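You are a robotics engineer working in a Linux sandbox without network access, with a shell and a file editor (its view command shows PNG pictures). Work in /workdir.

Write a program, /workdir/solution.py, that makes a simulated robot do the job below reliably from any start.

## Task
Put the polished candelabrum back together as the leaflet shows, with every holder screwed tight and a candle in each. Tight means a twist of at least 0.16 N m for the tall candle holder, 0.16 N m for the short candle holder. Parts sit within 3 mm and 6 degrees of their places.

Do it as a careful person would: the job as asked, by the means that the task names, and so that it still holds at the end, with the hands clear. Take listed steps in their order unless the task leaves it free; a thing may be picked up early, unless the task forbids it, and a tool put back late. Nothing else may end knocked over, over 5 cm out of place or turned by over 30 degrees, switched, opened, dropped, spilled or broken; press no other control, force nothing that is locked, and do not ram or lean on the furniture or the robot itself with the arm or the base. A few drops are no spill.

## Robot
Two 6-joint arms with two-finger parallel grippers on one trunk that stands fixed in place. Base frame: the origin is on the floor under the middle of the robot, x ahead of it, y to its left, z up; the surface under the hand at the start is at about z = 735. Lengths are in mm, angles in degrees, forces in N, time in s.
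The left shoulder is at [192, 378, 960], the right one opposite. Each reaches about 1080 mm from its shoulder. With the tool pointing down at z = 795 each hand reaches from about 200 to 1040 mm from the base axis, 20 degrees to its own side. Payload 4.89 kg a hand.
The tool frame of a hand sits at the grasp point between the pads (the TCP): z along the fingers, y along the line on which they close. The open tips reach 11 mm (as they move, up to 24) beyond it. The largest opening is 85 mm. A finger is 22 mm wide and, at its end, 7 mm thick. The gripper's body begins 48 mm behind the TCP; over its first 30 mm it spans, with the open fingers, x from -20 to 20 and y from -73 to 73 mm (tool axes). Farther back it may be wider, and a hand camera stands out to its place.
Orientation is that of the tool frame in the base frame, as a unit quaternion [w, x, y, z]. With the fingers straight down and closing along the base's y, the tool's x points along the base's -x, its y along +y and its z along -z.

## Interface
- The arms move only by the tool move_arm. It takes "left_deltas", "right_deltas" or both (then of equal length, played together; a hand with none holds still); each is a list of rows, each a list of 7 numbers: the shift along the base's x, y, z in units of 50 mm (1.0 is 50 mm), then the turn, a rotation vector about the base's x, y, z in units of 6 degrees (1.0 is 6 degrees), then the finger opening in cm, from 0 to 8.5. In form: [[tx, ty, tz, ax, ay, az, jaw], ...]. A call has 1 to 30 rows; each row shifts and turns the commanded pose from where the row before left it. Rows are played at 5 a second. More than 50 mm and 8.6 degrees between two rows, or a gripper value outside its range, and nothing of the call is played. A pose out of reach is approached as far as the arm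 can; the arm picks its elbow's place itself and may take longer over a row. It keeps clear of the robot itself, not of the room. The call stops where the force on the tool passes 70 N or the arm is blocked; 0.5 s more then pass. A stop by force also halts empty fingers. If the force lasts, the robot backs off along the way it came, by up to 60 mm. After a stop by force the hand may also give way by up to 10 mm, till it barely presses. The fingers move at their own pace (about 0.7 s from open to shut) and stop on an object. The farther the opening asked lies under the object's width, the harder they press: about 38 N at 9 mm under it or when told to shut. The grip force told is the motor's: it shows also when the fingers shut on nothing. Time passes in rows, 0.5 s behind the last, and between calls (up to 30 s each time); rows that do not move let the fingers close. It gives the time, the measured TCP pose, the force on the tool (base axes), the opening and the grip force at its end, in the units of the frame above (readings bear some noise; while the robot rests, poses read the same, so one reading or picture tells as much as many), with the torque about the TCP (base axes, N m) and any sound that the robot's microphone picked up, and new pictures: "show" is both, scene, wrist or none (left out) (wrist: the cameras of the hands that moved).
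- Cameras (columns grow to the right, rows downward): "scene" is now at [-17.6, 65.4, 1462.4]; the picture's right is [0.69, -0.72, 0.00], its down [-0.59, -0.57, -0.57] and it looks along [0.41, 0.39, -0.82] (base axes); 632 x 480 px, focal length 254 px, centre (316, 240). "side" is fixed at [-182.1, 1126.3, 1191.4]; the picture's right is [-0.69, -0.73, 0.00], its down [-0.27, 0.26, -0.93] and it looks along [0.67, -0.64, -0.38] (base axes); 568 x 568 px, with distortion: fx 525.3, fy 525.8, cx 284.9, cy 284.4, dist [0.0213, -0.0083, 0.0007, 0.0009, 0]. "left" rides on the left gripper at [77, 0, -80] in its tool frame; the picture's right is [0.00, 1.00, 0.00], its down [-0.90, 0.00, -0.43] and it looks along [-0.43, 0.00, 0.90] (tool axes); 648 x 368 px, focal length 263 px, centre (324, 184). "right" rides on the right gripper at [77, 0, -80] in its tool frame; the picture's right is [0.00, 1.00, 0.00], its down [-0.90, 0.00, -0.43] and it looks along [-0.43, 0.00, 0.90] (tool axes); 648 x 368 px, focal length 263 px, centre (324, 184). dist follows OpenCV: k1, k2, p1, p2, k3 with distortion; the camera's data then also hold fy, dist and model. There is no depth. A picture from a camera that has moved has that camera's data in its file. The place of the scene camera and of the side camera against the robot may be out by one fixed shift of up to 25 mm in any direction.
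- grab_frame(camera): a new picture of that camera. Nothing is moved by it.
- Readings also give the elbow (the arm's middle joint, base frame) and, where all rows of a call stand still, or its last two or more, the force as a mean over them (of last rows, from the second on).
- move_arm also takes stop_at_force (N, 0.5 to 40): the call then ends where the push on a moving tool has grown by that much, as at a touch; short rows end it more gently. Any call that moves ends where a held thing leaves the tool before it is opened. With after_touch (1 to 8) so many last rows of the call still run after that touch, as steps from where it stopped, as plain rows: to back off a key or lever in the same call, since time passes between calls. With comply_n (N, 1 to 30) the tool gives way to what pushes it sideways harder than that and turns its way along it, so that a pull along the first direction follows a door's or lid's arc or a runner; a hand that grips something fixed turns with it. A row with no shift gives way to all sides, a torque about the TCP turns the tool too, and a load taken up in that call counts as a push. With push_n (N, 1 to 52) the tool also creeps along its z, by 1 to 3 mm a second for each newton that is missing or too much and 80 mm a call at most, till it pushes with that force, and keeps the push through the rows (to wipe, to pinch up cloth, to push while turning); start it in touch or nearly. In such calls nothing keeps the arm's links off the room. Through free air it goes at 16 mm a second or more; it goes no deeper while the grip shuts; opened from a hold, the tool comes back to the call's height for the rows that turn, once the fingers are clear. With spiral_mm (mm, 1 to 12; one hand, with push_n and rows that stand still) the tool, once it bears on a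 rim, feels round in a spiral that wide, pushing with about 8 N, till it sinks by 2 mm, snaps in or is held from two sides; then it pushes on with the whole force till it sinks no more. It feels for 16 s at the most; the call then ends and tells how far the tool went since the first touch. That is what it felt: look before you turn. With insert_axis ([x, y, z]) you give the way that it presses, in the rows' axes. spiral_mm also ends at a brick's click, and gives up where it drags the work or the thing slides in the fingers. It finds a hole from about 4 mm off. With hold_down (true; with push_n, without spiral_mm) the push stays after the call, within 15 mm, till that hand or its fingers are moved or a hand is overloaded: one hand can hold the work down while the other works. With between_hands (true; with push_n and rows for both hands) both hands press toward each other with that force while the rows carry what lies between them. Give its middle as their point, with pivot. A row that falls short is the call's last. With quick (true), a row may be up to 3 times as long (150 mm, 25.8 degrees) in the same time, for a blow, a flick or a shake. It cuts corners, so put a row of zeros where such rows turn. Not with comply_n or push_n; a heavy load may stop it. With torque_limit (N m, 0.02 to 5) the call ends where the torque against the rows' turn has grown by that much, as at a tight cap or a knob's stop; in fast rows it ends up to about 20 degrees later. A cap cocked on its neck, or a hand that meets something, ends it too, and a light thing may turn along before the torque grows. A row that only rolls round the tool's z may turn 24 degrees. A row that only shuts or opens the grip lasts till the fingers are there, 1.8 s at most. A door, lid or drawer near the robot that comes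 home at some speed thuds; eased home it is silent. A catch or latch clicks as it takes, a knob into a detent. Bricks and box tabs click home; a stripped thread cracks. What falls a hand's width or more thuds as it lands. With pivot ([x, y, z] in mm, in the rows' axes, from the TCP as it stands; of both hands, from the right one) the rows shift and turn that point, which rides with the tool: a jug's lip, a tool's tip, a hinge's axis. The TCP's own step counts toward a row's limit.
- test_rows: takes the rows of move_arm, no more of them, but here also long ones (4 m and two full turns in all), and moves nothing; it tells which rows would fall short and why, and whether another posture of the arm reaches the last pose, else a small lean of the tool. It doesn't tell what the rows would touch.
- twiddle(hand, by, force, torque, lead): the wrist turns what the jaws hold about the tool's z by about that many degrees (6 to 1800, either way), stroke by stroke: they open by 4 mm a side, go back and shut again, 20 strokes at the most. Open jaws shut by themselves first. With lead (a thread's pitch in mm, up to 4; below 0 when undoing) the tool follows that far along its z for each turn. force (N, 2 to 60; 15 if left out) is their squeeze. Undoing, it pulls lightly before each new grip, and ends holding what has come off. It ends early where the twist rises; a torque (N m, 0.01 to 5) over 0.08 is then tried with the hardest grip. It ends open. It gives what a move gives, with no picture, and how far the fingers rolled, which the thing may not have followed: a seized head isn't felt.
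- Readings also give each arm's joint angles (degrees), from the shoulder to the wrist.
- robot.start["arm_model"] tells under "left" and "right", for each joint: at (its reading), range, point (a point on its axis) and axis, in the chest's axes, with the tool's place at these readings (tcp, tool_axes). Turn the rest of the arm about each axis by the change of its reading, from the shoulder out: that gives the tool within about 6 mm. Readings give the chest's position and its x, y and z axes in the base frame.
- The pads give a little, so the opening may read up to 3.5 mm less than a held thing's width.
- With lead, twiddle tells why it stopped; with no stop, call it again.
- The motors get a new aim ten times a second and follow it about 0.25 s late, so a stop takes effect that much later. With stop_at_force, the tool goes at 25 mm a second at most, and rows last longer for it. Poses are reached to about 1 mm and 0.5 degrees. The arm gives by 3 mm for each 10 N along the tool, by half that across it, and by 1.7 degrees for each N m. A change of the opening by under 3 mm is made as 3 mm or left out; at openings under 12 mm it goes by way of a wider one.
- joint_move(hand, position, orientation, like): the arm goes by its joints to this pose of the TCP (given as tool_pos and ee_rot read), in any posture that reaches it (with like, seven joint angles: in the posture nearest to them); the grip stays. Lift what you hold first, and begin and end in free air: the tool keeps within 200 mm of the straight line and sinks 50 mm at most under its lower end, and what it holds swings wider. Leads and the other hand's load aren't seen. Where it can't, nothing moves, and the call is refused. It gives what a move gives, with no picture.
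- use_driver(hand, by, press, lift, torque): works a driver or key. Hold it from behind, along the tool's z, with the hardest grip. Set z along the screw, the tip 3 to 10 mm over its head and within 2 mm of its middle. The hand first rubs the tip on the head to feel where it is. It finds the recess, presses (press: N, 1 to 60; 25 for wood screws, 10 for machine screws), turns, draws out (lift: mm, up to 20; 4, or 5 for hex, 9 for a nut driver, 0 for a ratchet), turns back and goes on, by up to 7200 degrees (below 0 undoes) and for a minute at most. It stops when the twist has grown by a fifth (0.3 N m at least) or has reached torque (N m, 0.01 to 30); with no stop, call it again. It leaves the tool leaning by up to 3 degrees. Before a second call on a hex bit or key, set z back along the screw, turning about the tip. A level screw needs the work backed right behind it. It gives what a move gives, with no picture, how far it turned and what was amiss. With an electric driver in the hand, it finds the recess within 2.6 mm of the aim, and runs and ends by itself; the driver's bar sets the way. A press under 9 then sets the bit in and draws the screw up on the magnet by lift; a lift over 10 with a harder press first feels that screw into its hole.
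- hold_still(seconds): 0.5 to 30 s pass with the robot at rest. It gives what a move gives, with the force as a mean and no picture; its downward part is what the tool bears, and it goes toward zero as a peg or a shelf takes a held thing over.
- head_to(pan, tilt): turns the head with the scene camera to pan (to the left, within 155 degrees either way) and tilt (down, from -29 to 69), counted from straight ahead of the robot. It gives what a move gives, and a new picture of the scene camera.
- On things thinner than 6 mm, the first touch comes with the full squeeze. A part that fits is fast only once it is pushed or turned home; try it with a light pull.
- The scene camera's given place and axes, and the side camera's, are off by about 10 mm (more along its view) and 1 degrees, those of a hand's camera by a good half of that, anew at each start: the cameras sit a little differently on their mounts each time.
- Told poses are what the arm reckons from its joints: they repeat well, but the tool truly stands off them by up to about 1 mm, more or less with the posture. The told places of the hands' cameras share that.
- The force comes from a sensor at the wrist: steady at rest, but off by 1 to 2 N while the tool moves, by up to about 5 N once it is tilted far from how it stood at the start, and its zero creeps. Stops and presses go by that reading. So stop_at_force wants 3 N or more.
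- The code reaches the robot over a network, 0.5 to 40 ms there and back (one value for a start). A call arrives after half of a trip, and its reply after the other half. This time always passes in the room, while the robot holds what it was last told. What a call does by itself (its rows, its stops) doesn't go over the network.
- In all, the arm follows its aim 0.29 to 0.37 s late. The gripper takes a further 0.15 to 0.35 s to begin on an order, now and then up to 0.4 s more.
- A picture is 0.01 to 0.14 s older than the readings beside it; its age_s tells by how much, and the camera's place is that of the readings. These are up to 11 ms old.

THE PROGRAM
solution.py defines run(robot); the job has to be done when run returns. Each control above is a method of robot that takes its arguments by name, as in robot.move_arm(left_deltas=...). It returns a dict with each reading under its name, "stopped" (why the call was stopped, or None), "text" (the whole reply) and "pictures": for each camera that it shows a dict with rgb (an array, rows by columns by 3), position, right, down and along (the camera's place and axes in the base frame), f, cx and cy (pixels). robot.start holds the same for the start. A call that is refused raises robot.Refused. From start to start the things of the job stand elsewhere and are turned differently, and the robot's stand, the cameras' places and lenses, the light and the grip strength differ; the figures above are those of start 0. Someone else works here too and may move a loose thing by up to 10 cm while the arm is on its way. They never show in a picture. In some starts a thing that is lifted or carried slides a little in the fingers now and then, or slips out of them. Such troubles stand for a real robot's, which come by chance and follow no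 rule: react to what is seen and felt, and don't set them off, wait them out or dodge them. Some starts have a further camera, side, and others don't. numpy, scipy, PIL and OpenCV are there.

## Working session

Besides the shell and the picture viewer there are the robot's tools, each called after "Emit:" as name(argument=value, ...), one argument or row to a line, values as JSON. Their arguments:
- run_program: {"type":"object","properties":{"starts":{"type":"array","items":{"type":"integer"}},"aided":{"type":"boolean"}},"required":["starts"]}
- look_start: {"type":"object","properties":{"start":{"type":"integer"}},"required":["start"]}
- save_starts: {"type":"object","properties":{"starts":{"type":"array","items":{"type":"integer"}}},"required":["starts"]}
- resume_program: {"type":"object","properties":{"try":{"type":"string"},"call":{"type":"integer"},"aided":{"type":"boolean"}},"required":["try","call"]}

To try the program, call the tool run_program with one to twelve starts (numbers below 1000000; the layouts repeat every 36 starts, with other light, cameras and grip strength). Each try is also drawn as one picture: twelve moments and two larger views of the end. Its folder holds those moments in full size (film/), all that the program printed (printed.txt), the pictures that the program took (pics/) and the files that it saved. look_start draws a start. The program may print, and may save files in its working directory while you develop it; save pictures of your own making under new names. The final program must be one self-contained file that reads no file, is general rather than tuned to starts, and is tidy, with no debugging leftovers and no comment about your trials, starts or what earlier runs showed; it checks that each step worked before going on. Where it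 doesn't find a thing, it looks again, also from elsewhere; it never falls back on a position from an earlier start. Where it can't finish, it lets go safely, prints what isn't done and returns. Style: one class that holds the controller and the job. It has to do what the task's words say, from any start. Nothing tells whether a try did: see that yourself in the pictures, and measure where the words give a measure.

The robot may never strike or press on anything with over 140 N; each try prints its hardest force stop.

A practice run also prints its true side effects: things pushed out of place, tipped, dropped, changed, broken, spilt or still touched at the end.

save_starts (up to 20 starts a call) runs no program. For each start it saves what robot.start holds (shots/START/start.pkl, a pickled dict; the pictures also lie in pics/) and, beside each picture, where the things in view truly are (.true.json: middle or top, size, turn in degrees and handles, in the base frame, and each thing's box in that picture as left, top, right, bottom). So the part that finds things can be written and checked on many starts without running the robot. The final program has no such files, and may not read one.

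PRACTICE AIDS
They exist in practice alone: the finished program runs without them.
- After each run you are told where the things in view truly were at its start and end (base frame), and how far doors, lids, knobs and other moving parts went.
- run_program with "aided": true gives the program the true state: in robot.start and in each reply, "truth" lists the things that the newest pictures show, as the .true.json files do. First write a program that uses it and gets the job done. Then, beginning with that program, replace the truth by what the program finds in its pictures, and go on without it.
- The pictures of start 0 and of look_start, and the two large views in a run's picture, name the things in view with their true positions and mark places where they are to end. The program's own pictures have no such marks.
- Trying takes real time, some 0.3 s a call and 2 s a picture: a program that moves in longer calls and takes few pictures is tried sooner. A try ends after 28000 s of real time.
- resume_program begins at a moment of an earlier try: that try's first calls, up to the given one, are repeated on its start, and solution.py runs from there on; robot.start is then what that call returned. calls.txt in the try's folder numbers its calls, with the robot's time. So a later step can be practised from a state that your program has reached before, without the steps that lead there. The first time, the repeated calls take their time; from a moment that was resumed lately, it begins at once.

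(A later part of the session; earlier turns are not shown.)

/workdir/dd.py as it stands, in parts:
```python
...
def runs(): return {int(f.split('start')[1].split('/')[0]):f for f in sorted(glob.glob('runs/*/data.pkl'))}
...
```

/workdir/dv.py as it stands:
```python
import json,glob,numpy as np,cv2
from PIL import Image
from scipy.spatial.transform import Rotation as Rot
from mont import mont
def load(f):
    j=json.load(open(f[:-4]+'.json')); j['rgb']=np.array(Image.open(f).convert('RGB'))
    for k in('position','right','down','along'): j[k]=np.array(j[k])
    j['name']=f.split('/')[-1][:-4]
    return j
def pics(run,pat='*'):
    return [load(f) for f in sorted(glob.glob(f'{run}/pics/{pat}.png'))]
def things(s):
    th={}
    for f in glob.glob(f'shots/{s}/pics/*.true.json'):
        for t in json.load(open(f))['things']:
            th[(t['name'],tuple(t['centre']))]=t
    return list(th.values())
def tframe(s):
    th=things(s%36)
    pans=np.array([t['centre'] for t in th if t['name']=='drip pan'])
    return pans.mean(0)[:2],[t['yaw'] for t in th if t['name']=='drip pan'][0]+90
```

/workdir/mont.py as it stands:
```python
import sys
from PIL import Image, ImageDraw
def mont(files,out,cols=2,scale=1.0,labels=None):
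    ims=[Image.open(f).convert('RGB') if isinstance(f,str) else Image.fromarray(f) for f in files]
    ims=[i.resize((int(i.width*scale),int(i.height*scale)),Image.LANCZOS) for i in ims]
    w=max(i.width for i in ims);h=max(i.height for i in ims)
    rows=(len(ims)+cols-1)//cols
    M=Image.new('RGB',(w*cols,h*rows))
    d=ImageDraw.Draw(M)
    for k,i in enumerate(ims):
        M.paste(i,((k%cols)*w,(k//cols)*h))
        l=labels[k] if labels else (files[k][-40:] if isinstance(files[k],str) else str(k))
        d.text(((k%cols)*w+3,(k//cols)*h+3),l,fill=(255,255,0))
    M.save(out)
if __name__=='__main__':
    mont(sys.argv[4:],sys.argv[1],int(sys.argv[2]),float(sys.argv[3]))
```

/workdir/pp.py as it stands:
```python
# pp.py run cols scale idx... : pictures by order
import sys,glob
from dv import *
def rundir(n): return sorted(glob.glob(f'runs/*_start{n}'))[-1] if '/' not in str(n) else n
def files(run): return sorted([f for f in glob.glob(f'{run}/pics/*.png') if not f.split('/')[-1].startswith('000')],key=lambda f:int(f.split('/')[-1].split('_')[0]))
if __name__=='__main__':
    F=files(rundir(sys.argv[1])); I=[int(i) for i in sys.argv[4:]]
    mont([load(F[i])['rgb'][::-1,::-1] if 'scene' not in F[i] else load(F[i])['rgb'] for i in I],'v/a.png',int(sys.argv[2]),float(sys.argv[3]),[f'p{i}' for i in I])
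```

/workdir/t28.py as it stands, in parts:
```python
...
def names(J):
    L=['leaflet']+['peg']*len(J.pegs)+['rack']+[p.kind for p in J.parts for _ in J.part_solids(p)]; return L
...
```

View /workdir/runs/049_start4106/film.png

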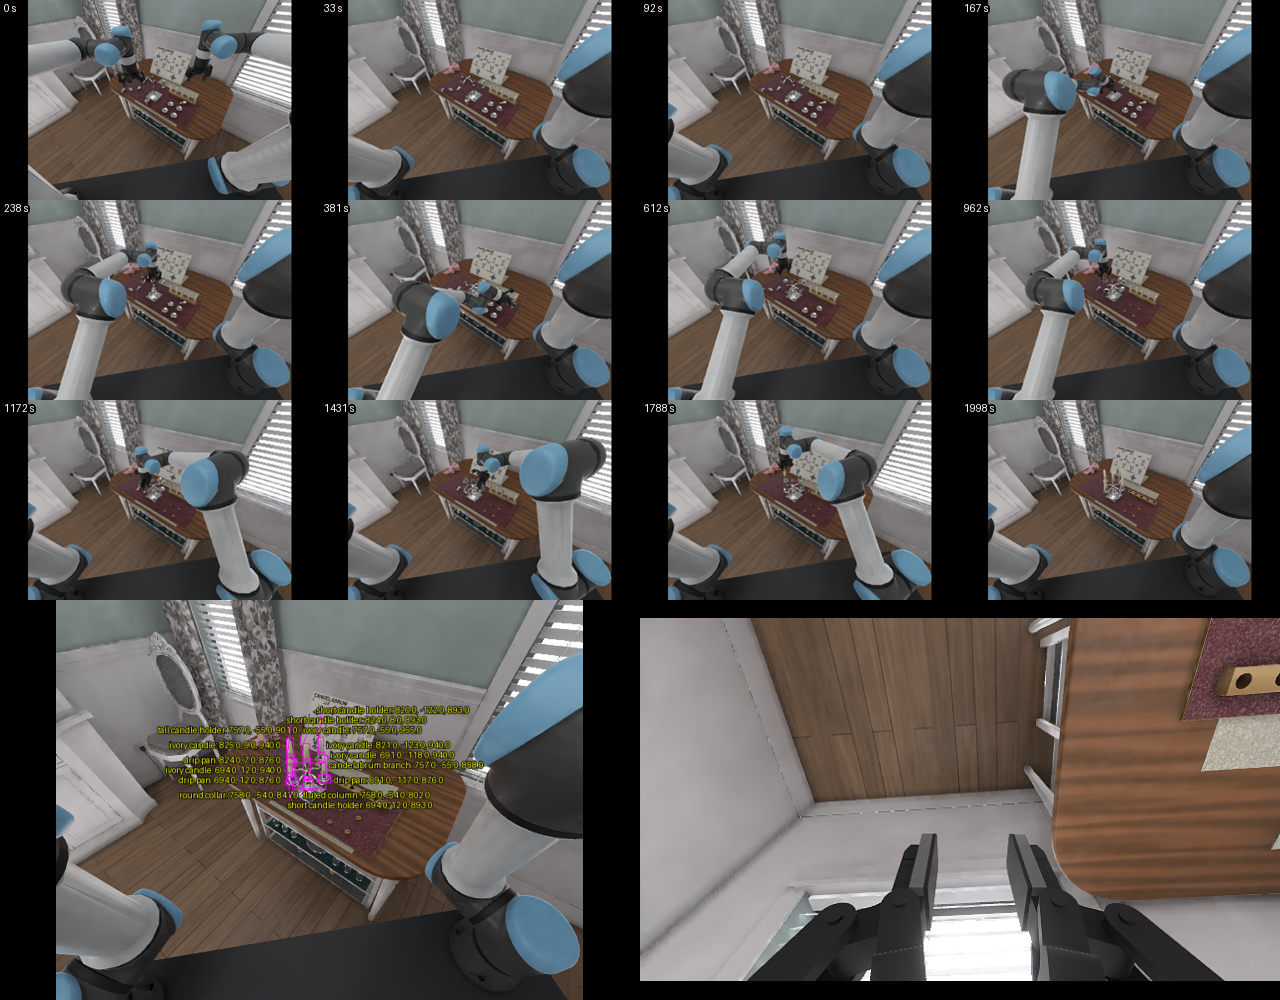

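```bash
cd /workdir; cat > t74.py <<'E'
"""end views of a clean run, and where it searched the table again"""
import sys,glob,json,numpy as np,cv2
from pp import files
from dv import load
from mont import mont
ims=[];names=[]
for d in sorted(glob.glob(f'runs/{sys.argv[1]}_*')):
    F=files(d); Z=[]
    for f in F:
        j=json.load(open(f[:-4]+'.json')); Z.append((j['position'][2],j['along'][2]))
    high=[z>1015 and a<-0.75 for z,a in Z]; runs=[]; i=21
    while i<len(F):
        k=i
        while k<len(F) and high[k]: k+=1
        if k-i>=6: runs.append((i,k-i))
        i=k+1
    print(d[5:],len(F),'searches at',runs)
    v=load(F[-2])['rgb'][::-1,::-1]; ims.append(np.ascontiguousarray(v[20:330,170:480])); names.append(d.split('start')[1])
mont(ims,'v/a.png',4,1.0,names)
E
python3 t74.py 049
```

```text
049_start4104 137 searches at []
049_start4105 129 searches at []
049_start4106 148 searches at []
049_start4107 137 searches at []
049_start4108 147 searches at []
049_start4109 138 searches at []
049_start4110 138 searches at []
049_start4111 172 searches at [(28, 7), (67, 7)]
049_start4112 146 searches at []
049_start4113 149 searches at [(23, 6)]
049_start4114 146 searches at []
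049_start4115 147 searches at []
```

View /workdir/v/a.png

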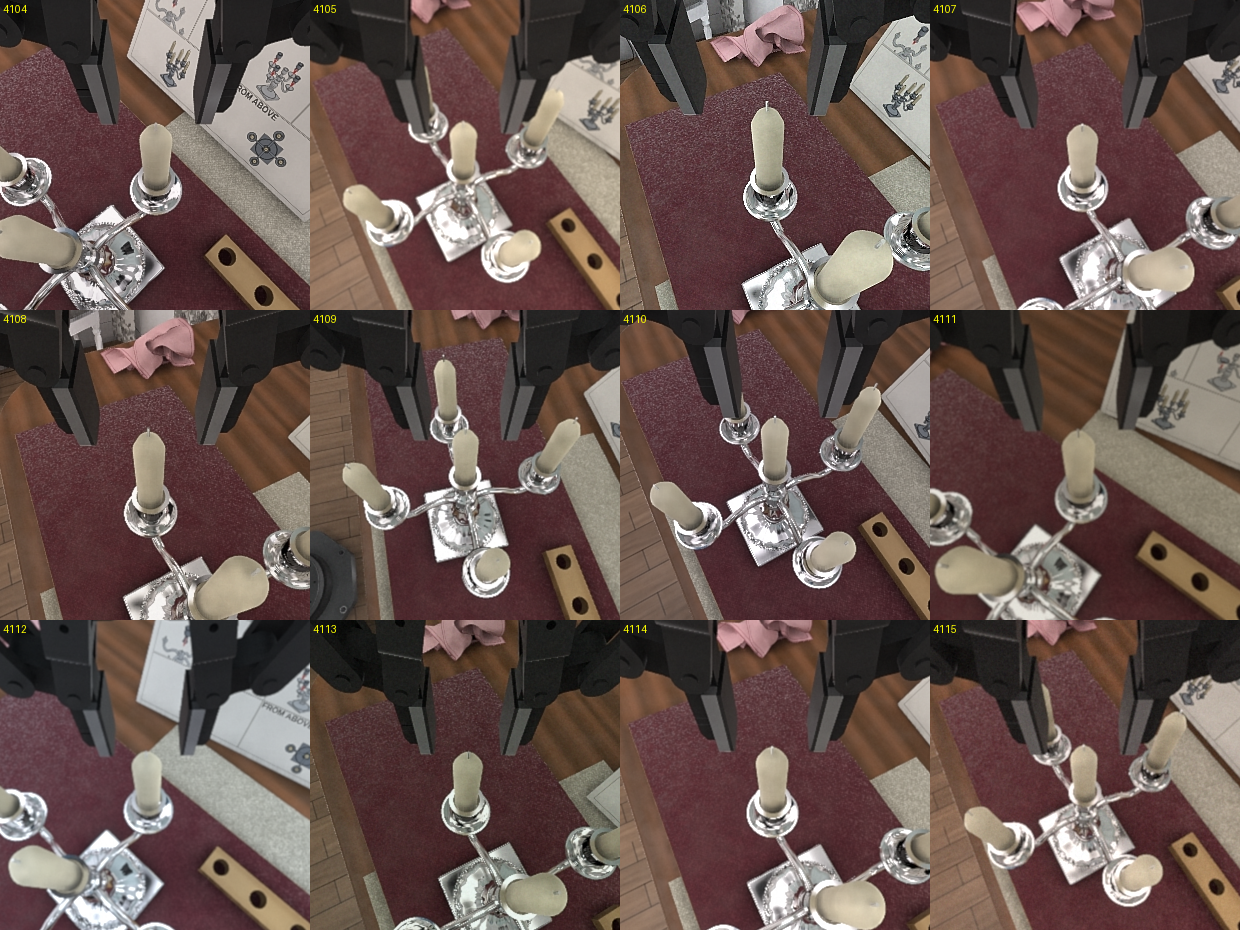

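Emit:
run_program(
  starts=[4116,4117,4118,4119,4120,4121,4122,4123,4124,4125,4126,4127],
)

```text
start 4116: the program ran to its end; ended at 1979 s after 610 calls; force stops 0; side effects: none; picture: runs/050_start4116/film.png
truly, at the start (base frame, mm): fluted column middle [638.0, 44.0, 764.0], turned 9.0 degrees; round collar middle [720.0, 71.0, 753.0], turned 158.0 degrees; candelabrum branch middle [1008.0, 124.0, 766.0], turned 44.0 degrees; drip pan middle [599.0, -87.0, 758.0], turned -135.0 degrees; drip pan middle [539.0, -147.0, 758.0], turned -135.0 degrees; drip pan middle [659.0, -147.0, 758.0], turned -135.0 degrees; drip pan middle [599.0, -207.0, 758.0], turned -135.0 degrees; ivory candle middle [811.0, -179.0, 793.0], turned -135.0 degrees; ivory candle middle [769.0, -221.0, 793.0], turned -135.0 degrees; ivory candle middle [726.0, -264.0, 793.0], turned -135.0 degrees; ivory candle middle [684.0, -306.0, 793.0], turned -135.0 degrees; ivory candle middle [641.0, -349.0, 793.0], turned -135.0 degrees; tall candle holder middle [1023.0, -132.0, 749.0], turned 170.0 degrees; short candle holder middle [866.0, 217.0, 758.0], turned 127.0 degrees; short candle holder middle [1019.0, 322.0, 755.0], turned 61.0 degrees; short candle holder middle [970.0, 284.0, 762.0], turned -45.0 degrees
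truly, at the end (base frame, mm): fluted column middle [794.0, -19.0, 802.0], turned 9.0 degrees; round collar middle [794.0, -20.0, 841.0], turned 157.0 degrees; candelabrum branch middle [794.0, -20.0, 858.0], turned 44.0 degrees; drip pan middle [730.0, 46.0, 876.0], turned -135.0 degrees; drip pan middle [858.0, -85.0, 876.0], turned -135.0 degrees; drip pan middle [859.0, 43.0, 876.0], turned -135.0 degrees; drip pan middle [729.0, -84.0, 876.0], turned -136.0 degrees; ivory candle middle [860.0, 43.0, 940.0], turned -135.0 degrees; ivory candle middle [729.0, 46.0, 940.0], turned -135.0 degrees; ivory candle middle [727.0, -85.0, 940.0], turned -135.0 degrees; ivory candle middle [857.0, -86.0, 940.0], turned -135.0 degrees; ivory candle middle [793.0, -20.0, 955.0], turned -135.0 degrees; tall candle holder middle [794.0, -20.0, 901.0], turned 27.0 degrees; short candle holder middle [728.0, -85.0, 893.0], turned 44.0 degrees; short candle holder middle [858.0, -86.0, 893.0], turned -166.0 degrees; short candle holder middle [729.0, 46.0, 893.0], turned -152.0 degrees
The candelabrum is put together.

start 4117: the program ran to its end; ended at 1966 s after 603 calls; force stops 0; side effects: none; picture: runs/050_start4117/film.png
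truly, at the start (base frame, mm): fluted column middle [747.0, -86.0, 764.0], turned 67.0 degrees; round collar middle [622.0, -9.0, 753.0], turned 133.0 degrees; candelabrum branch middle [910.0, 227.0, 766.0], turned -23.0 degrees; drip pan middle [457.0, 54.0, 758.0], turned -135.0 degrees; drip pan middle [397.0, -6.0, 758.0], turned -135.0 degrees; drip pan middle [518.0, -6.0, 758.0], turned -135.0 degrees; drip pan middle [457.0, -66.0, 758.0], turned -135.0 degrees; ivory candle middle [670.0, -37.0, 793.0], turned -135.0 degrees; ivory candle middle [627.0, -80.0, 793.0], turned -135.0 degrees; ivory candle middle [585.0, -122.0, 793.0], turned -135.0 degrees; ivory candle middle [542.0, -165.0, 793.0], turned -135.0 degrees; ivory candle middle [500.0, -207.0, 793.0], turned -135.0 degrees; tall candle holder middle [618.0, 293.0, 752.0], turned -162.0 degrees; short candle holder middle [717.0, 354.0, 758.0], turned 121.0 degrees; short candle holder middle [759.0, 410.0, 758.0], turned 61.0 degrees; short candle holder middle [817.0, 466.0, 758.0], turned 158.0 degrees
truly, at the end (base frame, mm): fluted column middle [653.0, 123.0, 802.0], turned 66.0 degrees; round collar middle [653.0, 122.0, 841.0], turned 101.0 degrees; candelabrum branch middle [653.0, 123.0, 858.0], turned -46.0 degrees; drip pan middle [589.0, 189.0, 876.0], turned -121.0 degrees; drip pan middle [717.0, 56.0, 876.0], turned -136.0 degrees; drip pan middle [720.0, 187.0, 876.0], turned -136.0 degrees; drip pan middle [587.0, 59.0, 876.0], turned -136.0 degrees; ivory candle middle [719.0, 186.0, 940.0], turned -135.0 degrees; ivory candle middle [589.0, 189.0, 940.0], turned -135.0 degrees; ivory candle middle [587.0, 58.0, 940.0], turned -135.0 degrees; ivory candle middle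 [717.0, 56.0, 940.0], turned -135.0 degrees; ivory candle middle [652.0, 122.0, 955.0], turned -135.0 degrees; tall candle holder middle [653.0, 123.0, 901.0], turned 29.0 degrees; short candle holder middle [719.0, 186.0, 893.0], turned 84.0 degrees; short candle holder middle [589.0, 189.0, 893.0], turned 78.0 degrees; short candle holder middle [587.0, 59.0, 893.0], turned 50.0 degrees
The candelabrum is put together.

start 4118: the program ran to its end; ended at 1878 s after 663 calls; force stops 0; side effects: none; picture: runs/050_start4118/film.png
truly, at the start (base frame, mm): fluted column middle [487.0, 320.0, 772.0], turned 20.0 degrees; round collar middle [276.0, 432.0, 748.0], turned -135.0 degrees; candelabrum branch middle [563.0, 715.0, 766.0], turned 16.0 degrees; drip pan middle [335.0, 262.0, 758.0], turned -90.0 degrees; drip pan middle [335.0, 177.0, 758.0], turned -90.0 degrees; drip pan middle [420.0, 262.0, 758.0], turned -90.0 degrees; drip pan middle [420.0, 177.0, 758.0], turned -90.0 degrees; ivory candle middle [550.0, 347.0, 793.0], turned -90.0 degrees; ivory candle middle [550.0, 287.0, 793.0], turned -90.0 degrees; ivory candle middle [550.0, 227.0, 793.0], turned -90.0 degrees; ivory candle middle [550.0, 167.0, 793.0], turned -90.0 degrees; ivory candle middle [550.0, 107.0, 793.0], turned -90.0 degrees; tall candle holder middle [660.0, 330.0, 749.0], turned -29.0 degrees; short candle holder middle [387.0, 689.0, 758.0], turned 132.0 degrees; short candle holder middle [318.0, 692.0, 758.0], turned 162.0 degrees; short candle holder middle [336.0, 818.0, 758.0], turned -29.0 degrees
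truly, at the end (base frame, mm): fluted column middle [427.0, 449.0, 802.0], turned 26.0 degrees; round collar middle [427.0, 448.0, 841.0], turned -46.0 degrees; candelabrum branch middle [427.0, 449.0, 858.0], turned 0.0 degrees; drip pan middle [426.0, 541.0, 876.0], turned -60.0 degrees; drip pan middle [426.0, 357.0, 876.0], turned -90.0 degrees; drip pan middle [518.0, 450.0, 876.0], turned -75.0 degrees; drip pan middle [335.0, 449.0, 876.0], turned -45.0 degrees; ivory candle middle [519.0, 449.0, 940.0], turned -90.0 degrees; ivory candle middle [427.0, 541.0, 940.0], turned -60.0 degrees; ivory candle middle [335.0, 449.0, 940.0], turned -45.0 degrees; ivory candle middle [427.0, 357.0, 940.0], turned -75.0 degrees; ivory candle middle [427.0, 448.0, 955.0], turned -59.0 degrees; tall candle holder middle [426.0, 448.0, 901.0], turned -42.0 degrees; short candle holder middle [427.0, 541.0, 893.0], turned 21.0 degrees; short candle holder middle [335.0, 449.0, 893.0], turned 135.0 degrees; short candle holder middle [519.0, 449.0, 893.0], turned -37.0 degrees
The candelabrum is put together.

start 4119: the program ran to its end; ended at 1952 s after 639 calls; force stops 0; side effects: none; picture: runs/050_start4119/film.png
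truly, at the start (base frame, mm): fluted column middle [726.0, -196.0, 772.0], turned -65.0 degrees; round collar middle [671.0, -360.0, 745.0], turned 29.0 degrees; candelabrum branch middle [906.0, 116.0, 766.0], turned -111.0 degrees; drip pan middle [458.0, -87.0, 758.0], turned -135.0 degrees; drip pan middle [397.0, -147.0, 758.0], turned -135.0 degrees; drip pan middle [518.0, -147.0, 758.0], turned -135.0 degrees; drip pan middle [458.0, -207.0, 758.0], turned -135.0 degrees; ivory candle middle [670.0, -179.0, 793.0], turned -135.0 degrees; ivory candle middle [627.0, -221.0, 793.0], turned -135.0 degrees; ivory candle middle [585.0, -264.0, 793.0], turned -135.0 degrees; ivory candle middle [542.0, -306.0, 793.0], turned -135.0 degrees; ivory candle middle [500.0, -348.0, 793.0], turned -135.0 degrees; tall candle holder middle [568.0, 131.0, 747.0], turned 91.0 degrees; short candle holder middle [704.0, 201.0, 758.0], turned 18.0 degrees; short candle holder middle [776.0, 232.0, 762.0], turned -45.0 degrees; short candle holder middle [827.0, 320.0, 758.0], turned 75.0 degrees
truly, at the end (base frame, mm): fluted column middle [653.0, -18.0, 802.0], turned -64.0 degrees; round collar middle [653.0, -18.0, 841.0], turned 29.0 degrees; candelabrum branch middle [653.0, -19.0, 858.0], turned -135.0 degrees; drip pan middle [587.0, 47.0, 876.0], turned -135.0 degrees; drip pan middle [718.0, -83.0, 876.0], turned -135.0 degrees; drip pan middle [718.0, 47.0, 876.0], turned -135.0 degrees; drip pan middle [588.0, -83.0, 876.0], turned -135.0 degrees; ivory candle middle [718.0, 47.0, 940.0], turned -135.0 degrees; ivory candle middle [587.0, 47.0, 940.0], turned -144.0 degrees; ivory candle middle [587.0, -83.0, 940.0], turned -135.0 degrees; ivory candle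 middle [717.0, -83.0, 940.0], turned -135.0 degrees; ivory candle middle [652.0, -18.0, 955.0], turned -135.0 degrees; tall candle holder middle [652.0, -19.0, 901.0], turned -164.0 degrees; short candle holder middle [587.0, 46.0, 893.0], turned 63.0 degrees; short candle holder middle [718.0, 47.0, 893.0], turned -85.0 degrees; short candle holder middle [588.0, -84.0, 893.0], turned 79.0 degrees
The candelabrum is put together.

start 4120: the program ran to its end; ended at 1978 s after 635 calls; force stops 0; side effects: none; picture: runs/050_start4120/film.png
truly, at the start (base frame, mm): fluted column middle [788.0, -75.0, 772.0], turned 65.0 degrees; round collar middle [567.0, 68.0, 753.0], turned 13.0 degrees; candelabrum branch middle [896.0, 126.0, 766.0], turned -90.0 degrees; drip pan middle [458.0, -87.0, 758.0], turned -135.0 degrees; drip pan middle [397.0, -147.0, 758.0], turned -135.0 degrees; drip pan middle [518.0, -147.0, 758.0], turned -135.0 degrees; drip pan middle [458.0, -207.0, 758.0], turned -135.0 degrees; ivory candle middle [670.0, -179.0, 793.0], turned -135.0 degrees; ivory candle middle [627.0, -221.0, 793.0], turned -135.0 degrees; ivory candle middle [585.0, -264.0, 793.0], turned -135.0 degrees; ivory candle middle [542.0, -306.0, 793.0], turned -135.0 degrees; ivory candle middle [500.0, -348.0, 793.0], turned -135.0 degrees; tall candle holder middle [811.0, -229.0, 749.0], turned 27.0 degrees; short candle holder middle [688.0, 178.0, 758.0], turned -169.0 degrees; short candle holder middle [768.0, 270.0, 758.0], turned -90.0 degrees; short candle holder middle [829.0, 285.0, 762.0], turned -45.0 degrees
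truly, at the end (base frame, mm): fluted column middle [653.0, -19.0, 802.0], turned 66.0 degrees; round collar middle [653.0, -19.0, 841.0], turned 14.0 degrees; candelabrum branch middle [653.0, -19.0, 858.0], turned -44.0 degrees; drip pan middle [587.0, 45.0, 876.0], turned -134.0 degrees; drip pan middle [719.0, -82.0, 876.0], turned -134.0 degrees; drip pan middle [717.0, 48.0, 876.0], turned -134.0 degrees; drip pan middle [590.0, -85.0, 876.0], turned -135.0 degrees; ivory candle middle [717.0, 47.0, 940.0], turned -135.0 degrees; ivory candle middle [587.0, 45.0, 940.0], turned -135.0 degrees; ivory candle middle [588.0, -85.0, 940.0], turned -135.0 degrees; ivory candle middle [719.0, -83.0, 940.0], turned -135.0 degrees; ivory candle middle [653.0, -18.0, 955.0], turned -135.0 degrees; tall candle holder middle [652.0, -19.0, 901.0], turned -76.0 degrees; short candle holder middle [719.0, -83.0, 893.0], turned 59.0 degrees; short candle holder middle [589.0, -85.0, 893.0], turned 60.0 degrees; short candle holder middle [717.0, 47.0, 893.0], turned -88.0 degrees
The candelabrum is put together.

start 4121: the program ran to its end; ended at 1837 s after 620 calls; force stops 0; side effects: none; picture: runs/050_start4121/film.png
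truly, at the start (base frame, mm): fluted column middle [496.0, 534.0, 772.0], turned 5.0 degrees; round collar middle [547.0, 399.0, 753.0], turned 178.0 degrees; candelabrum branch middle [485.0, 723.0, 766.0], turned -66.0 degrees; drip pan middle [285.0, 262.0, 758.0], turned -90.0 degrees; drip pan middle [285.0, 177.0, 758.0], turned -90.0 degrees; drip pan middle [370.0, 262.0, 758.0], turned -90.0 degrees; drip pan middle [370.0, 177.0, 758.0], turned -90.0 degrees; ivory candle middle [500.0, 347.0, 793.0], turned -90.0 degrees; ivory candle middle [500.0, 287.0, 793.0], turned -90.0 degrees; ivory candle middle [500.0, 227.0, 793.0], turned -90.0 degrees; ivory candle middle [500.0, 167.0, 793.0], turned -90.0 degrees; ivory candle middle [500.0, 107.0, 793.0], turned -90.0 degrees; tall candle holder middle [602.0, 386.0, 749.0], turned 162.0 degrees; short candle holder middle [271.0, 658.0, 758.0], turned 136.0 degrees; short candle holder middle [285.0, 712.0, 762.0], turned 0.0 degrees; short candle holder middle [320.0, 811.0, 758.0], turned -80.0 degrees
truly, at the end (base frame, mm): fluted column middle [373.0, 448.0, 802.0], turned 9.0 degrees; round collar middle [374.0, 449.0, 841.0], turned 179.0 degrees; candelabrum branch middle [374.0, 449.0, 858.0], turned -90.0 degrees; drip pan middle [374.0, 540.0, 876.0], turned -59.0 degrees; drip pan middle [374.0, 357.0, 876.0], turned -89.0 degrees; drip pan middle [467.0, 449.0, 876.0], turned -75.0 degrees; drip pan middle [282.0, 449.0, 876.0], turned -30.0 degrees; ivory candle middle [466.0, 449.0, 940.0], turned -90.0 degrees; ivory candle middle [373.0, 541.0, 940.0], turned -60.0 degrees; ivory candle middle [282.0, 449.0, 940.0], turned -45.0 degrees; ivory candle middle [374.0, 357.0,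 940.0], turned -75.0 degrees; ivory candle middle [374.0, 449.0, 955.0], turned -45.0 degrees; tall candle holder middle [374.0, 448.0, 901.0], turned 151.0 degrees; short candle holder middle [374.0, 357.0, 893.0], turned 118.0 degrees; short candle holder middle [466.0, 449.0, 893.0], turned -17.0 degrees; short candle holder middle [374.0, 541.0, 893.0], turned -70.0 degrees
The candelabrum is put together.

start 4122: the program ran to its end; ended at 1728 s after 582 calls; force stops 0; side effects: none; picture: runs/050_start4122/film.png
truly, at the start (base frame, mm): fluted column middle [407.0, 388.0, 772.0], turned -40.0 degrees; round collar middle [751.0, 131.0, 745.0], turned 129.0 degrees; candelabrum branch middle [652.0, 663.0, 766.0], turned -175.0 degrees; drip pan middle [435.0, 162.0, 758.0], turned -90.0 degrees; drip pan middle [435.0, 77.0, 758.0], turned -90.0 degrees; drip pan middle [520.0, 162.0, 758.0], turned -90.0 degrees; drip pan middle [520.0, 77.0, 758.0], turned -90.0 degrees; ivory candle middle [650.0, 247.0, 793.0], turned -90.0 degrees; ivory candle middle [650.0, 187.0, 793.0], turned -90.0 degrees; ivory candle middle [650.0, 127.0, 793.0], turned -90.0 degrees; ivory candle middle [650.0, 67.0, 793.0], turned -90.0 degrees; ivory candle middle [650.0, 7.0, 793.0], turned -90.0 degrees; tall candle holder middle [440.0, 256.0, 757.0], turned -162.0 degrees; short candle holder middle [459.0, 517.0, 758.0], turned 94.0 degrees; short candle holder middle [435.0, 612.0, 762.0], turned 0.0 degrees; short candle holder middle [489.0, 694.0, 758.0], turned 107.0 degrees
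truly, at the end (base frame, mm): fluted column middle [527.0, 348.0, 802.0], turned -41.0 degrees; round collar middle [527.0, 348.0, 841.0], turned 143.0 degrees; candelabrum branch middle [526.0, 349.0, 858.0], turned -179.0 degrees; drip pan middle [525.0, 441.0, 876.0], turned -60.0 degrees; drip pan middle [527.0, 257.0, 876.0], turned -75.0 degrees; drip pan middle [619.0, 350.0, 876.0], turned -90.0 degrees; drip pan middle [434.0, 348.0, 876.0], turned -75.0 degrees; ivory candle middle [619.0, 350.0, 940.0], turned -89.0 degrees; ivory candle middle [525.0, 441.0, 940.0], turned -60.0 degrees; ivory candle middle [435.0, 348.0, 940.0], turned -75.0 degrees; ivory candle middle [528.0, 257.0, 940.0], turned -89.0 degrees; ivory candle middle [526.0, 348.0, 955.0], turned -61.0 degrees; tall candle holder middle [526.0, 348.0, 901.0], turned 28.0 degrees; short candle holder middle [527.0, 257.0, 893.0], turned 51.0 degrees; short candle holder middle [618.0, 350.0, 893.0], turned -32.0 degrees; short candle holder middle [525.0, 441.0, 893.0], turned 110.0 degrees
The candelabrum is put together.

start 4123: the program ran to its end; ended at 1779 s after 571 calls; force stops 0; side effects: none; picture: runs/050_start4123/film.png
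truly, at the start (base frame, mm): fluted column middle [587.0, 204.0, 764.0], turned 69.0 degrees; round collar middle [509.0, 123.0, 745.0], turned -30.0 degrees; candelabrum branch middle [909.0, 146.0, 766.0], turned -50.0 degrees; drip pan middle [457.0, -16.0, 758.0], turned -135.0 degrees; drip pan middle [397.0, -76.0, 758.0], turned -135.0 degrees; drip pan middle [518.0, -76.0, 758.0], turned -135.0 degrees; drip pan middle [457.0, -136.0, 758.0], turned -135.0 degrees; ivory candle middle [670.0, -108.0, 793.0], turned -135.0 degrees; ivory candle middle [627.0, -151.0, 793.0], turned -135.0 degrees; ivory candle middle [585.0, -193.0, 793.0], turned -135.0 degrees; ivory candle middle [542.0, -235.0, 793.0], turned -135.0 degrees; ivory candle middle [500.0, -278.0, 793.0], turned -135.0 degrees; tall candle holder middle [832.0, -126.0, 749.0], turned -138.0 degrees; short candle holder middle [723.0, 249.0, 762.0], turned -45.0 degrees; short candle holder middle [856.0, 437.0, 754.0], turned 63.0 degrees; short candle holder middle [736.0, 318.0, 757.0], turned 110.0 degrees
truly, at the end (base frame, mm): fluted column middle [652.0, 52.0, 802.0], turned 69.0 degrees; round collar middle [652.0, 52.0, 841.0], turned -30.0 degrees; candelabrum branch middle [652.0, 52.0, 858.0], turned -45.0 degrees; drip pan middle [587.0, 117.0, 876.0], turned -136.0 degrees; drip pan middle [717.0, -13.0, 876.0], turned -136.0 degrees; drip pan middle [718.0, 116.0, 876.0], turned -136.0 degrees; drip pan middle [586.0, -14.0, 876.0], turned -135.0 degrees; ivory candle middle [717.0, 116.0, 940.0], turned -135.0 degrees; ivory candle middle [586.0, 117.0, 940.0], turned -135.0 degrees; ivory candle middle [586.0, -13.0, 940.0], turned -135.0 degrees; ivory candle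 middle [716.0, -14.0, 940.0], turned -146.0 degrees; ivory candle middle [652.0, 51.0, 955.0], turned -135.0 degrees; tall candle holder middle [652.0, 51.0, 901.0], turned 0.0 degrees; short candle holder middle [717.0, 116.0, 893.0], turned -58.0 degrees; short candle holder middle [587.0, 117.0, 893.0], turned 42.0 degrees; short candle holder middle [717.0, -14.0, 893.0], turned 62.0 degrees
The candelabrum is put together.

start 4124: the program ran to its end; ended at 1932 s after 637 calls; force stops 0; side effects: none; picture: runs/050_start4124/film.png
truly, at the start (base frame, mm): fluted column middle [584.0, 85.0, 772.0], turned 24.0 degrees; round collar middle [545.0, -228.0, 753.0], turned 113.0 degrees; candelabrum branch middle [982.0, 127.0, 766.0], turned -113.0 degrees; drip pan middle [493.0, -52.0, 758.0], turned -135.0 degrees; drip pan middle [433.0, -112.0, 758.0], turned -135.0 degrees; drip pan middle [553.0, -112.0, 758.0], turned -135.0 degrees; drip pan middle [493.0, -172.0, 758.0], turned -135.0 degrees; ivory candle middle [705.0, -144.0, 793.0], turned -135.0 degrees; ivory candle middle [663.0, -186.0, 793.0], turned -135.0 degrees; ivory candle middle [620.0, -228.0, 793.0], turned -135.0 degrees; ivory candle middle [578.0, -271.0, 793.0], turned -135.0 degrees; ivory candle middle [535.0, -313.0, 793.0], turned -135.0 degrees; tall candle holder middle [624.0, -78.0, 757.0], turned -171.0 degrees; short candle holder middle [712.0, 219.0, 758.0], turned 127.0 degrees; short candle holder middle [779.0, 264.0, 758.0], turned 171.0 degrees; short candle holder middle [844.0, 322.0, 758.0], turned 53.0 degrees
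truly, at the end (base frame, mm): fluted column middle [689.0, 17.0, 802.0], turned 23.0 degrees; round collar middle [689.0, 17.0, 841.0], turned 53.0 degrees; candelabrum branch middle [689.0, 17.0, 858.0], turned -135.0 degrees; drip pan middle [624.0, 83.0, 876.0], turned -135.0 degrees; drip pan middle [755.0, -48.0, 876.0], turned -135.0 degrees; drip pan middle [755.0, 82.0, 876.0], turned -135.0 degrees; drip pan middle [625.0, -47.0, 876.0], turned -135.0 degrees; ivory candle middle [755.0, 82.0, 940.0], turned -135.0 degrees; ivory candle middle [623.0, 82.0, 940.0], turned -135.0 degrees; ivory candle middle [624.0, -49.0, 940.0], turned -135.0 degrees; ivory candle middle [753.0, -48.0, 940.0], turned -135.0 degrees; ivory candle middle [689.0, 17.0, 955.0], turned -135.0 degrees; tall candle holder middle [689.0, 17.0, 901.0], turned 108.0 degrees; short candle holder middle [754.0, 82.0, 893.0], turned 19.0 degrees; short candle holder middle [624.0, -48.0, 893.0], turned 65.0 degrees; short candle holder middle [754.0, -48.0, 893.0], turned 49.0 degrees
The candelabrum is put together.

start 4125: the program ran to its end; ended at 1922 s after 614 calls; force stops 0; side effects: none; picture: runs/050_start4125/film.png
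truly, at the start (base frame, mm): fluted column middle [589.0, 247.0, 772.0], turned -170.0 degrees; round collar middle [528.0, 171.0, 753.0], turned 81.0 degrees; candelabrum branch middle [936.0, 214.0, 766.0], turned 146.0 degrees; drip pan middle [457.0, 54.0, 758.0], turned -135.0 degrees; drip pan middle [397.0, -6.0, 758.0], turned -135.0 degrees; drip pan middle [518.0, -6.0, 758.0], turned -135.0 degrees; drip pan middle [457.0, -66.0, 758.0], turned -135.0 degrees; ivory candle middle [670.0, -37.0, 793.0], turned -135.0 degrees; ivory candle middle [627.0, -80.0, 793.0], turned -135.0 degrees; ivory candle middle [585.0, -122.0, 793.0], turned -135.0 degrees; ivory candle middle [542.0, -165.0, 793.0], turned -135.0 degrees; ivory candle middle [500.0, -207.0, 793.0], turned -135.0 degrees; tall candle holder middle [709.0, -170.0, 749.0], turned 139.0 degrees; short candle holder middle [755.0, 275.0, 758.0], turned 136.0 degrees; short candle holder middle [800.0, 322.0, 758.0], turned -89.0 degrees; short candle holder middle [876.0, 369.0, 758.0], turned 143.0 degrees
truly, at the end (base frame, mm): fluted column middle [653.0, 122.0, 802.0], turned -169.0 degrees; round collar middle [653.0, 123.0, 841.0], turned 86.0 degrees; candelabrum branch middle [653.0, 122.0, 858.0], turned 136.0 degrees; drip pan middle [588.0, 186.0, 876.0], turned -119.0 degrees; drip pan middle [719.0, 58.0, 876.0], turned -134.0 degrees; drip pan middle [718.0, 189.0, 876.0], turned -134.0 degrees; drip pan middle [589.0, 56.0, 876.0], turned -134.0 degrees; ivory candle middle [718.0, 188.0, 940.0], turned -135.0 degrees; ivory candle middle [587.0, 186.0, 940.0], turned -135.0 degrees; ivory candle middle [589.0, 57.0, 940.0], turned -135.0 degrees; ivory candle middle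 [719.0, 58.0, 940.0], turned -135.0 degrees; ivory candle middle [653.0, 122.0, 955.0], turned -135.0 degrees; tall candle holder middle [653.0, 122.0, 901.0], turned 151.0 degrees; short candle holder middle [589.0, 56.0, 893.0], turned 59.0 degrees; short candle holder middle [587.0, 187.0, 893.0], turned 63.0 degrees; short candle holder middle [718.0, 188.0, 893.0], turned 147.0 degrees
The candelabrum is put together.

start 4126: the program ran to its end; ended at 1803 s after 630 calls; force stops 0; side effects: none; picture: runs/050_start4126/film.png
truly, at the start (base frame, mm): fluted column middle [749.0, 385.0, 754.0], turned -67.0 degrees; round collar middle [419.0, 361.0, 753.0], turned 178.0 degrees; candelabrum branch middle [601.0, 609.0, 766.0], turned -17.0 degrees; drip pan middle [435.0, 162.0, 758.0], turned -90.0 degrees; drip pan middle [435.0, 77.0, 758.0], turned -90.0 degrees; drip pan middle [520.0, 162.0, 758.0], turned -90.0 degrees; drip pan middle [520.0, 77.0, 758.0], turned -90.0 degrees; ivory candle middle [650.0, 247.0, 793.0], turned -90.0 degrees; ivory candle middle [650.0, 187.0, 793.0], turned -90.0 degrees; ivory candle middle [650.0, 127.0, 793.0], turned -90.0 degrees; ivory candle middle [650.0, 67.0, 793.0], turned -90.0 degrees; ivory candle middle [650.0, 7.0, 793.0], turned -90.0 degrees; tall candle holder middle [527.0, 219.0, 757.0], turned -61.0 degrees; short candle holder middle [412.0, 498.0, 758.0], turned 120.0 degrees; short candle holder middle [435.0, 612.0, 762.0], turned 0.0 degrees; short candle holder middle [426.0, 735.0, 758.0], turned 100.0 degrees
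truly, at the end (base frame, mm): fluted column middle [528.0, 349.0, 802.0], turned -48.0 degrees; round collar middle [528.0, 349.0, 841.0], turned 176.0 degrees; candelabrum branch middle [527.0, 349.0, 858.0], turned 0.0 degrees; drip pan middle [527.0, 441.0, 876.0], turned -60.0 degrees; drip pan middle [528.0, 258.0, 876.0], turned -75.0 degrees; drip pan middle [619.0, 350.0, 876.0], turned -90.0 degrees; drip pan middle [435.0, 349.0, 876.0], turned -76.0 degrees; ivory candle middle [620.0, 349.0, 940.0], turned -90.0 degrees; ivory candle middle [527.0, 441.0, 940.0], turned -60.0 degrees; ivory candle middle [436.0, 349.0, 940.0], turned -75.0 degrees; ivory candle middle [527.0, 257.0, 940.0], turned -90.0 degrees; ivory candle middle [527.0, 348.0, 955.0], turned -59.0 degrees; tall candle holder middle [527.0, 349.0, 901.0], turned 62.0 degrees; short candle holder middle [528.0, 257.0, 893.0], turned 34.0 degrees; short candle holder middle [619.0, 350.0, 893.0], turned -24.0 degrees; short candle holder middle [435.0, 349.0, 893.0], turned 33.0 degrees
The candelabrum is put together.

start 4127: the program ran to its end; ended at 1814 s after 562 calls; force stops 0; side effects: none; picture: runs/050_start4127/film.png
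truly, at the start (base frame, mm): fluted column middle [765.0, 69.0, 772.0], turned 135.0 degrees; round collar middle [486.0, 31.0, 745.0], turned -149.0 degrees; candelabrum branch middle [974.0, 139.0, 766.0], turned -116.0 degrees; drip pan middle [493.0, -52.0, 758.0], turned -135.0 degrees; drip pan middle [433.0, -112.0, 758.0], turned -135.0 degrees; drip pan middle [553.0, -112.0, 758.0], turned -135.0 degrees; drip pan middle [493.0, -172.0, 758.0], turned -135.0 degrees; ivory candle middle [705.0, -144.0, 793.0], turned -135.0 degrees; ivory candle middle [663.0, -186.0, 793.0], turned -135.0 degrees; ivory candle middle [620.0, -228.0, 793.0], turned -135.0 degrees; ivory candle middle [578.0, -271.0, 793.0], turned -135.0 degrees; ivory candle middle [535.0, -313.0, 793.0], turned -135.0 degrees; tall candle holder middle [779.0, -173.0, 752.0], turned -29.0 degrees; short candle holder middle [758.0, 214.0, 762.0], turned -45.0 degrees; short candle holder middle [811.0, 267.0, 762.0], turned -45.0 degrees; short candle holder middle [839.0, 325.0, 758.0], turned -26.0 degrees
truly, at the end (base frame, mm): fluted column middle [689.0, 14.0, 802.0], turned 133.0 degrees; round collar middle [688.0, 15.0, 841.0], turned -154.0 degrees; candelabrum branch middle [688.0, 14.0, 858.0], turned -137.0 degrees; drip pan middle [626.0, 82.0, 876.0], turned -137.0 degrees; drip pan middle [751.0, -53.0, 876.0], turned -138.0 degrees; drip pan middle [757.0, 76.0, 876.0], turned -137.0 degrees; drip pan middle [621.0, -48.0, 876.0], turned -138.0 degrees; ivory candle middle [756.0, 76.0, 940.0], turned -135.0 degrees; ivory candle middle [626.0, 82.0, 940.0], turned -135.0 degrees; ivory candle middle [621.0, -47.0, 940.0], turned -135.0 degrees; ivory candle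 middle [750.0, -53.0, 940.0], turned -135.0 degrees; ivory candle middle [688.0, 14.0, 955.0], turned -136.0 degrees; tall candle holder middle [688.0, 14.0, 901.0], turned 59.0 degrees; short candle holder middle [756.0, 76.0, 893.0], turned -71.0 degrees; short candle holder middle [626.0, 82.0, 893.0], turned -87.0 degrees; short candle holder middle [621.0, -48.0, 893.0], turned 94.0 degrees
The candelabrum is put together.
```

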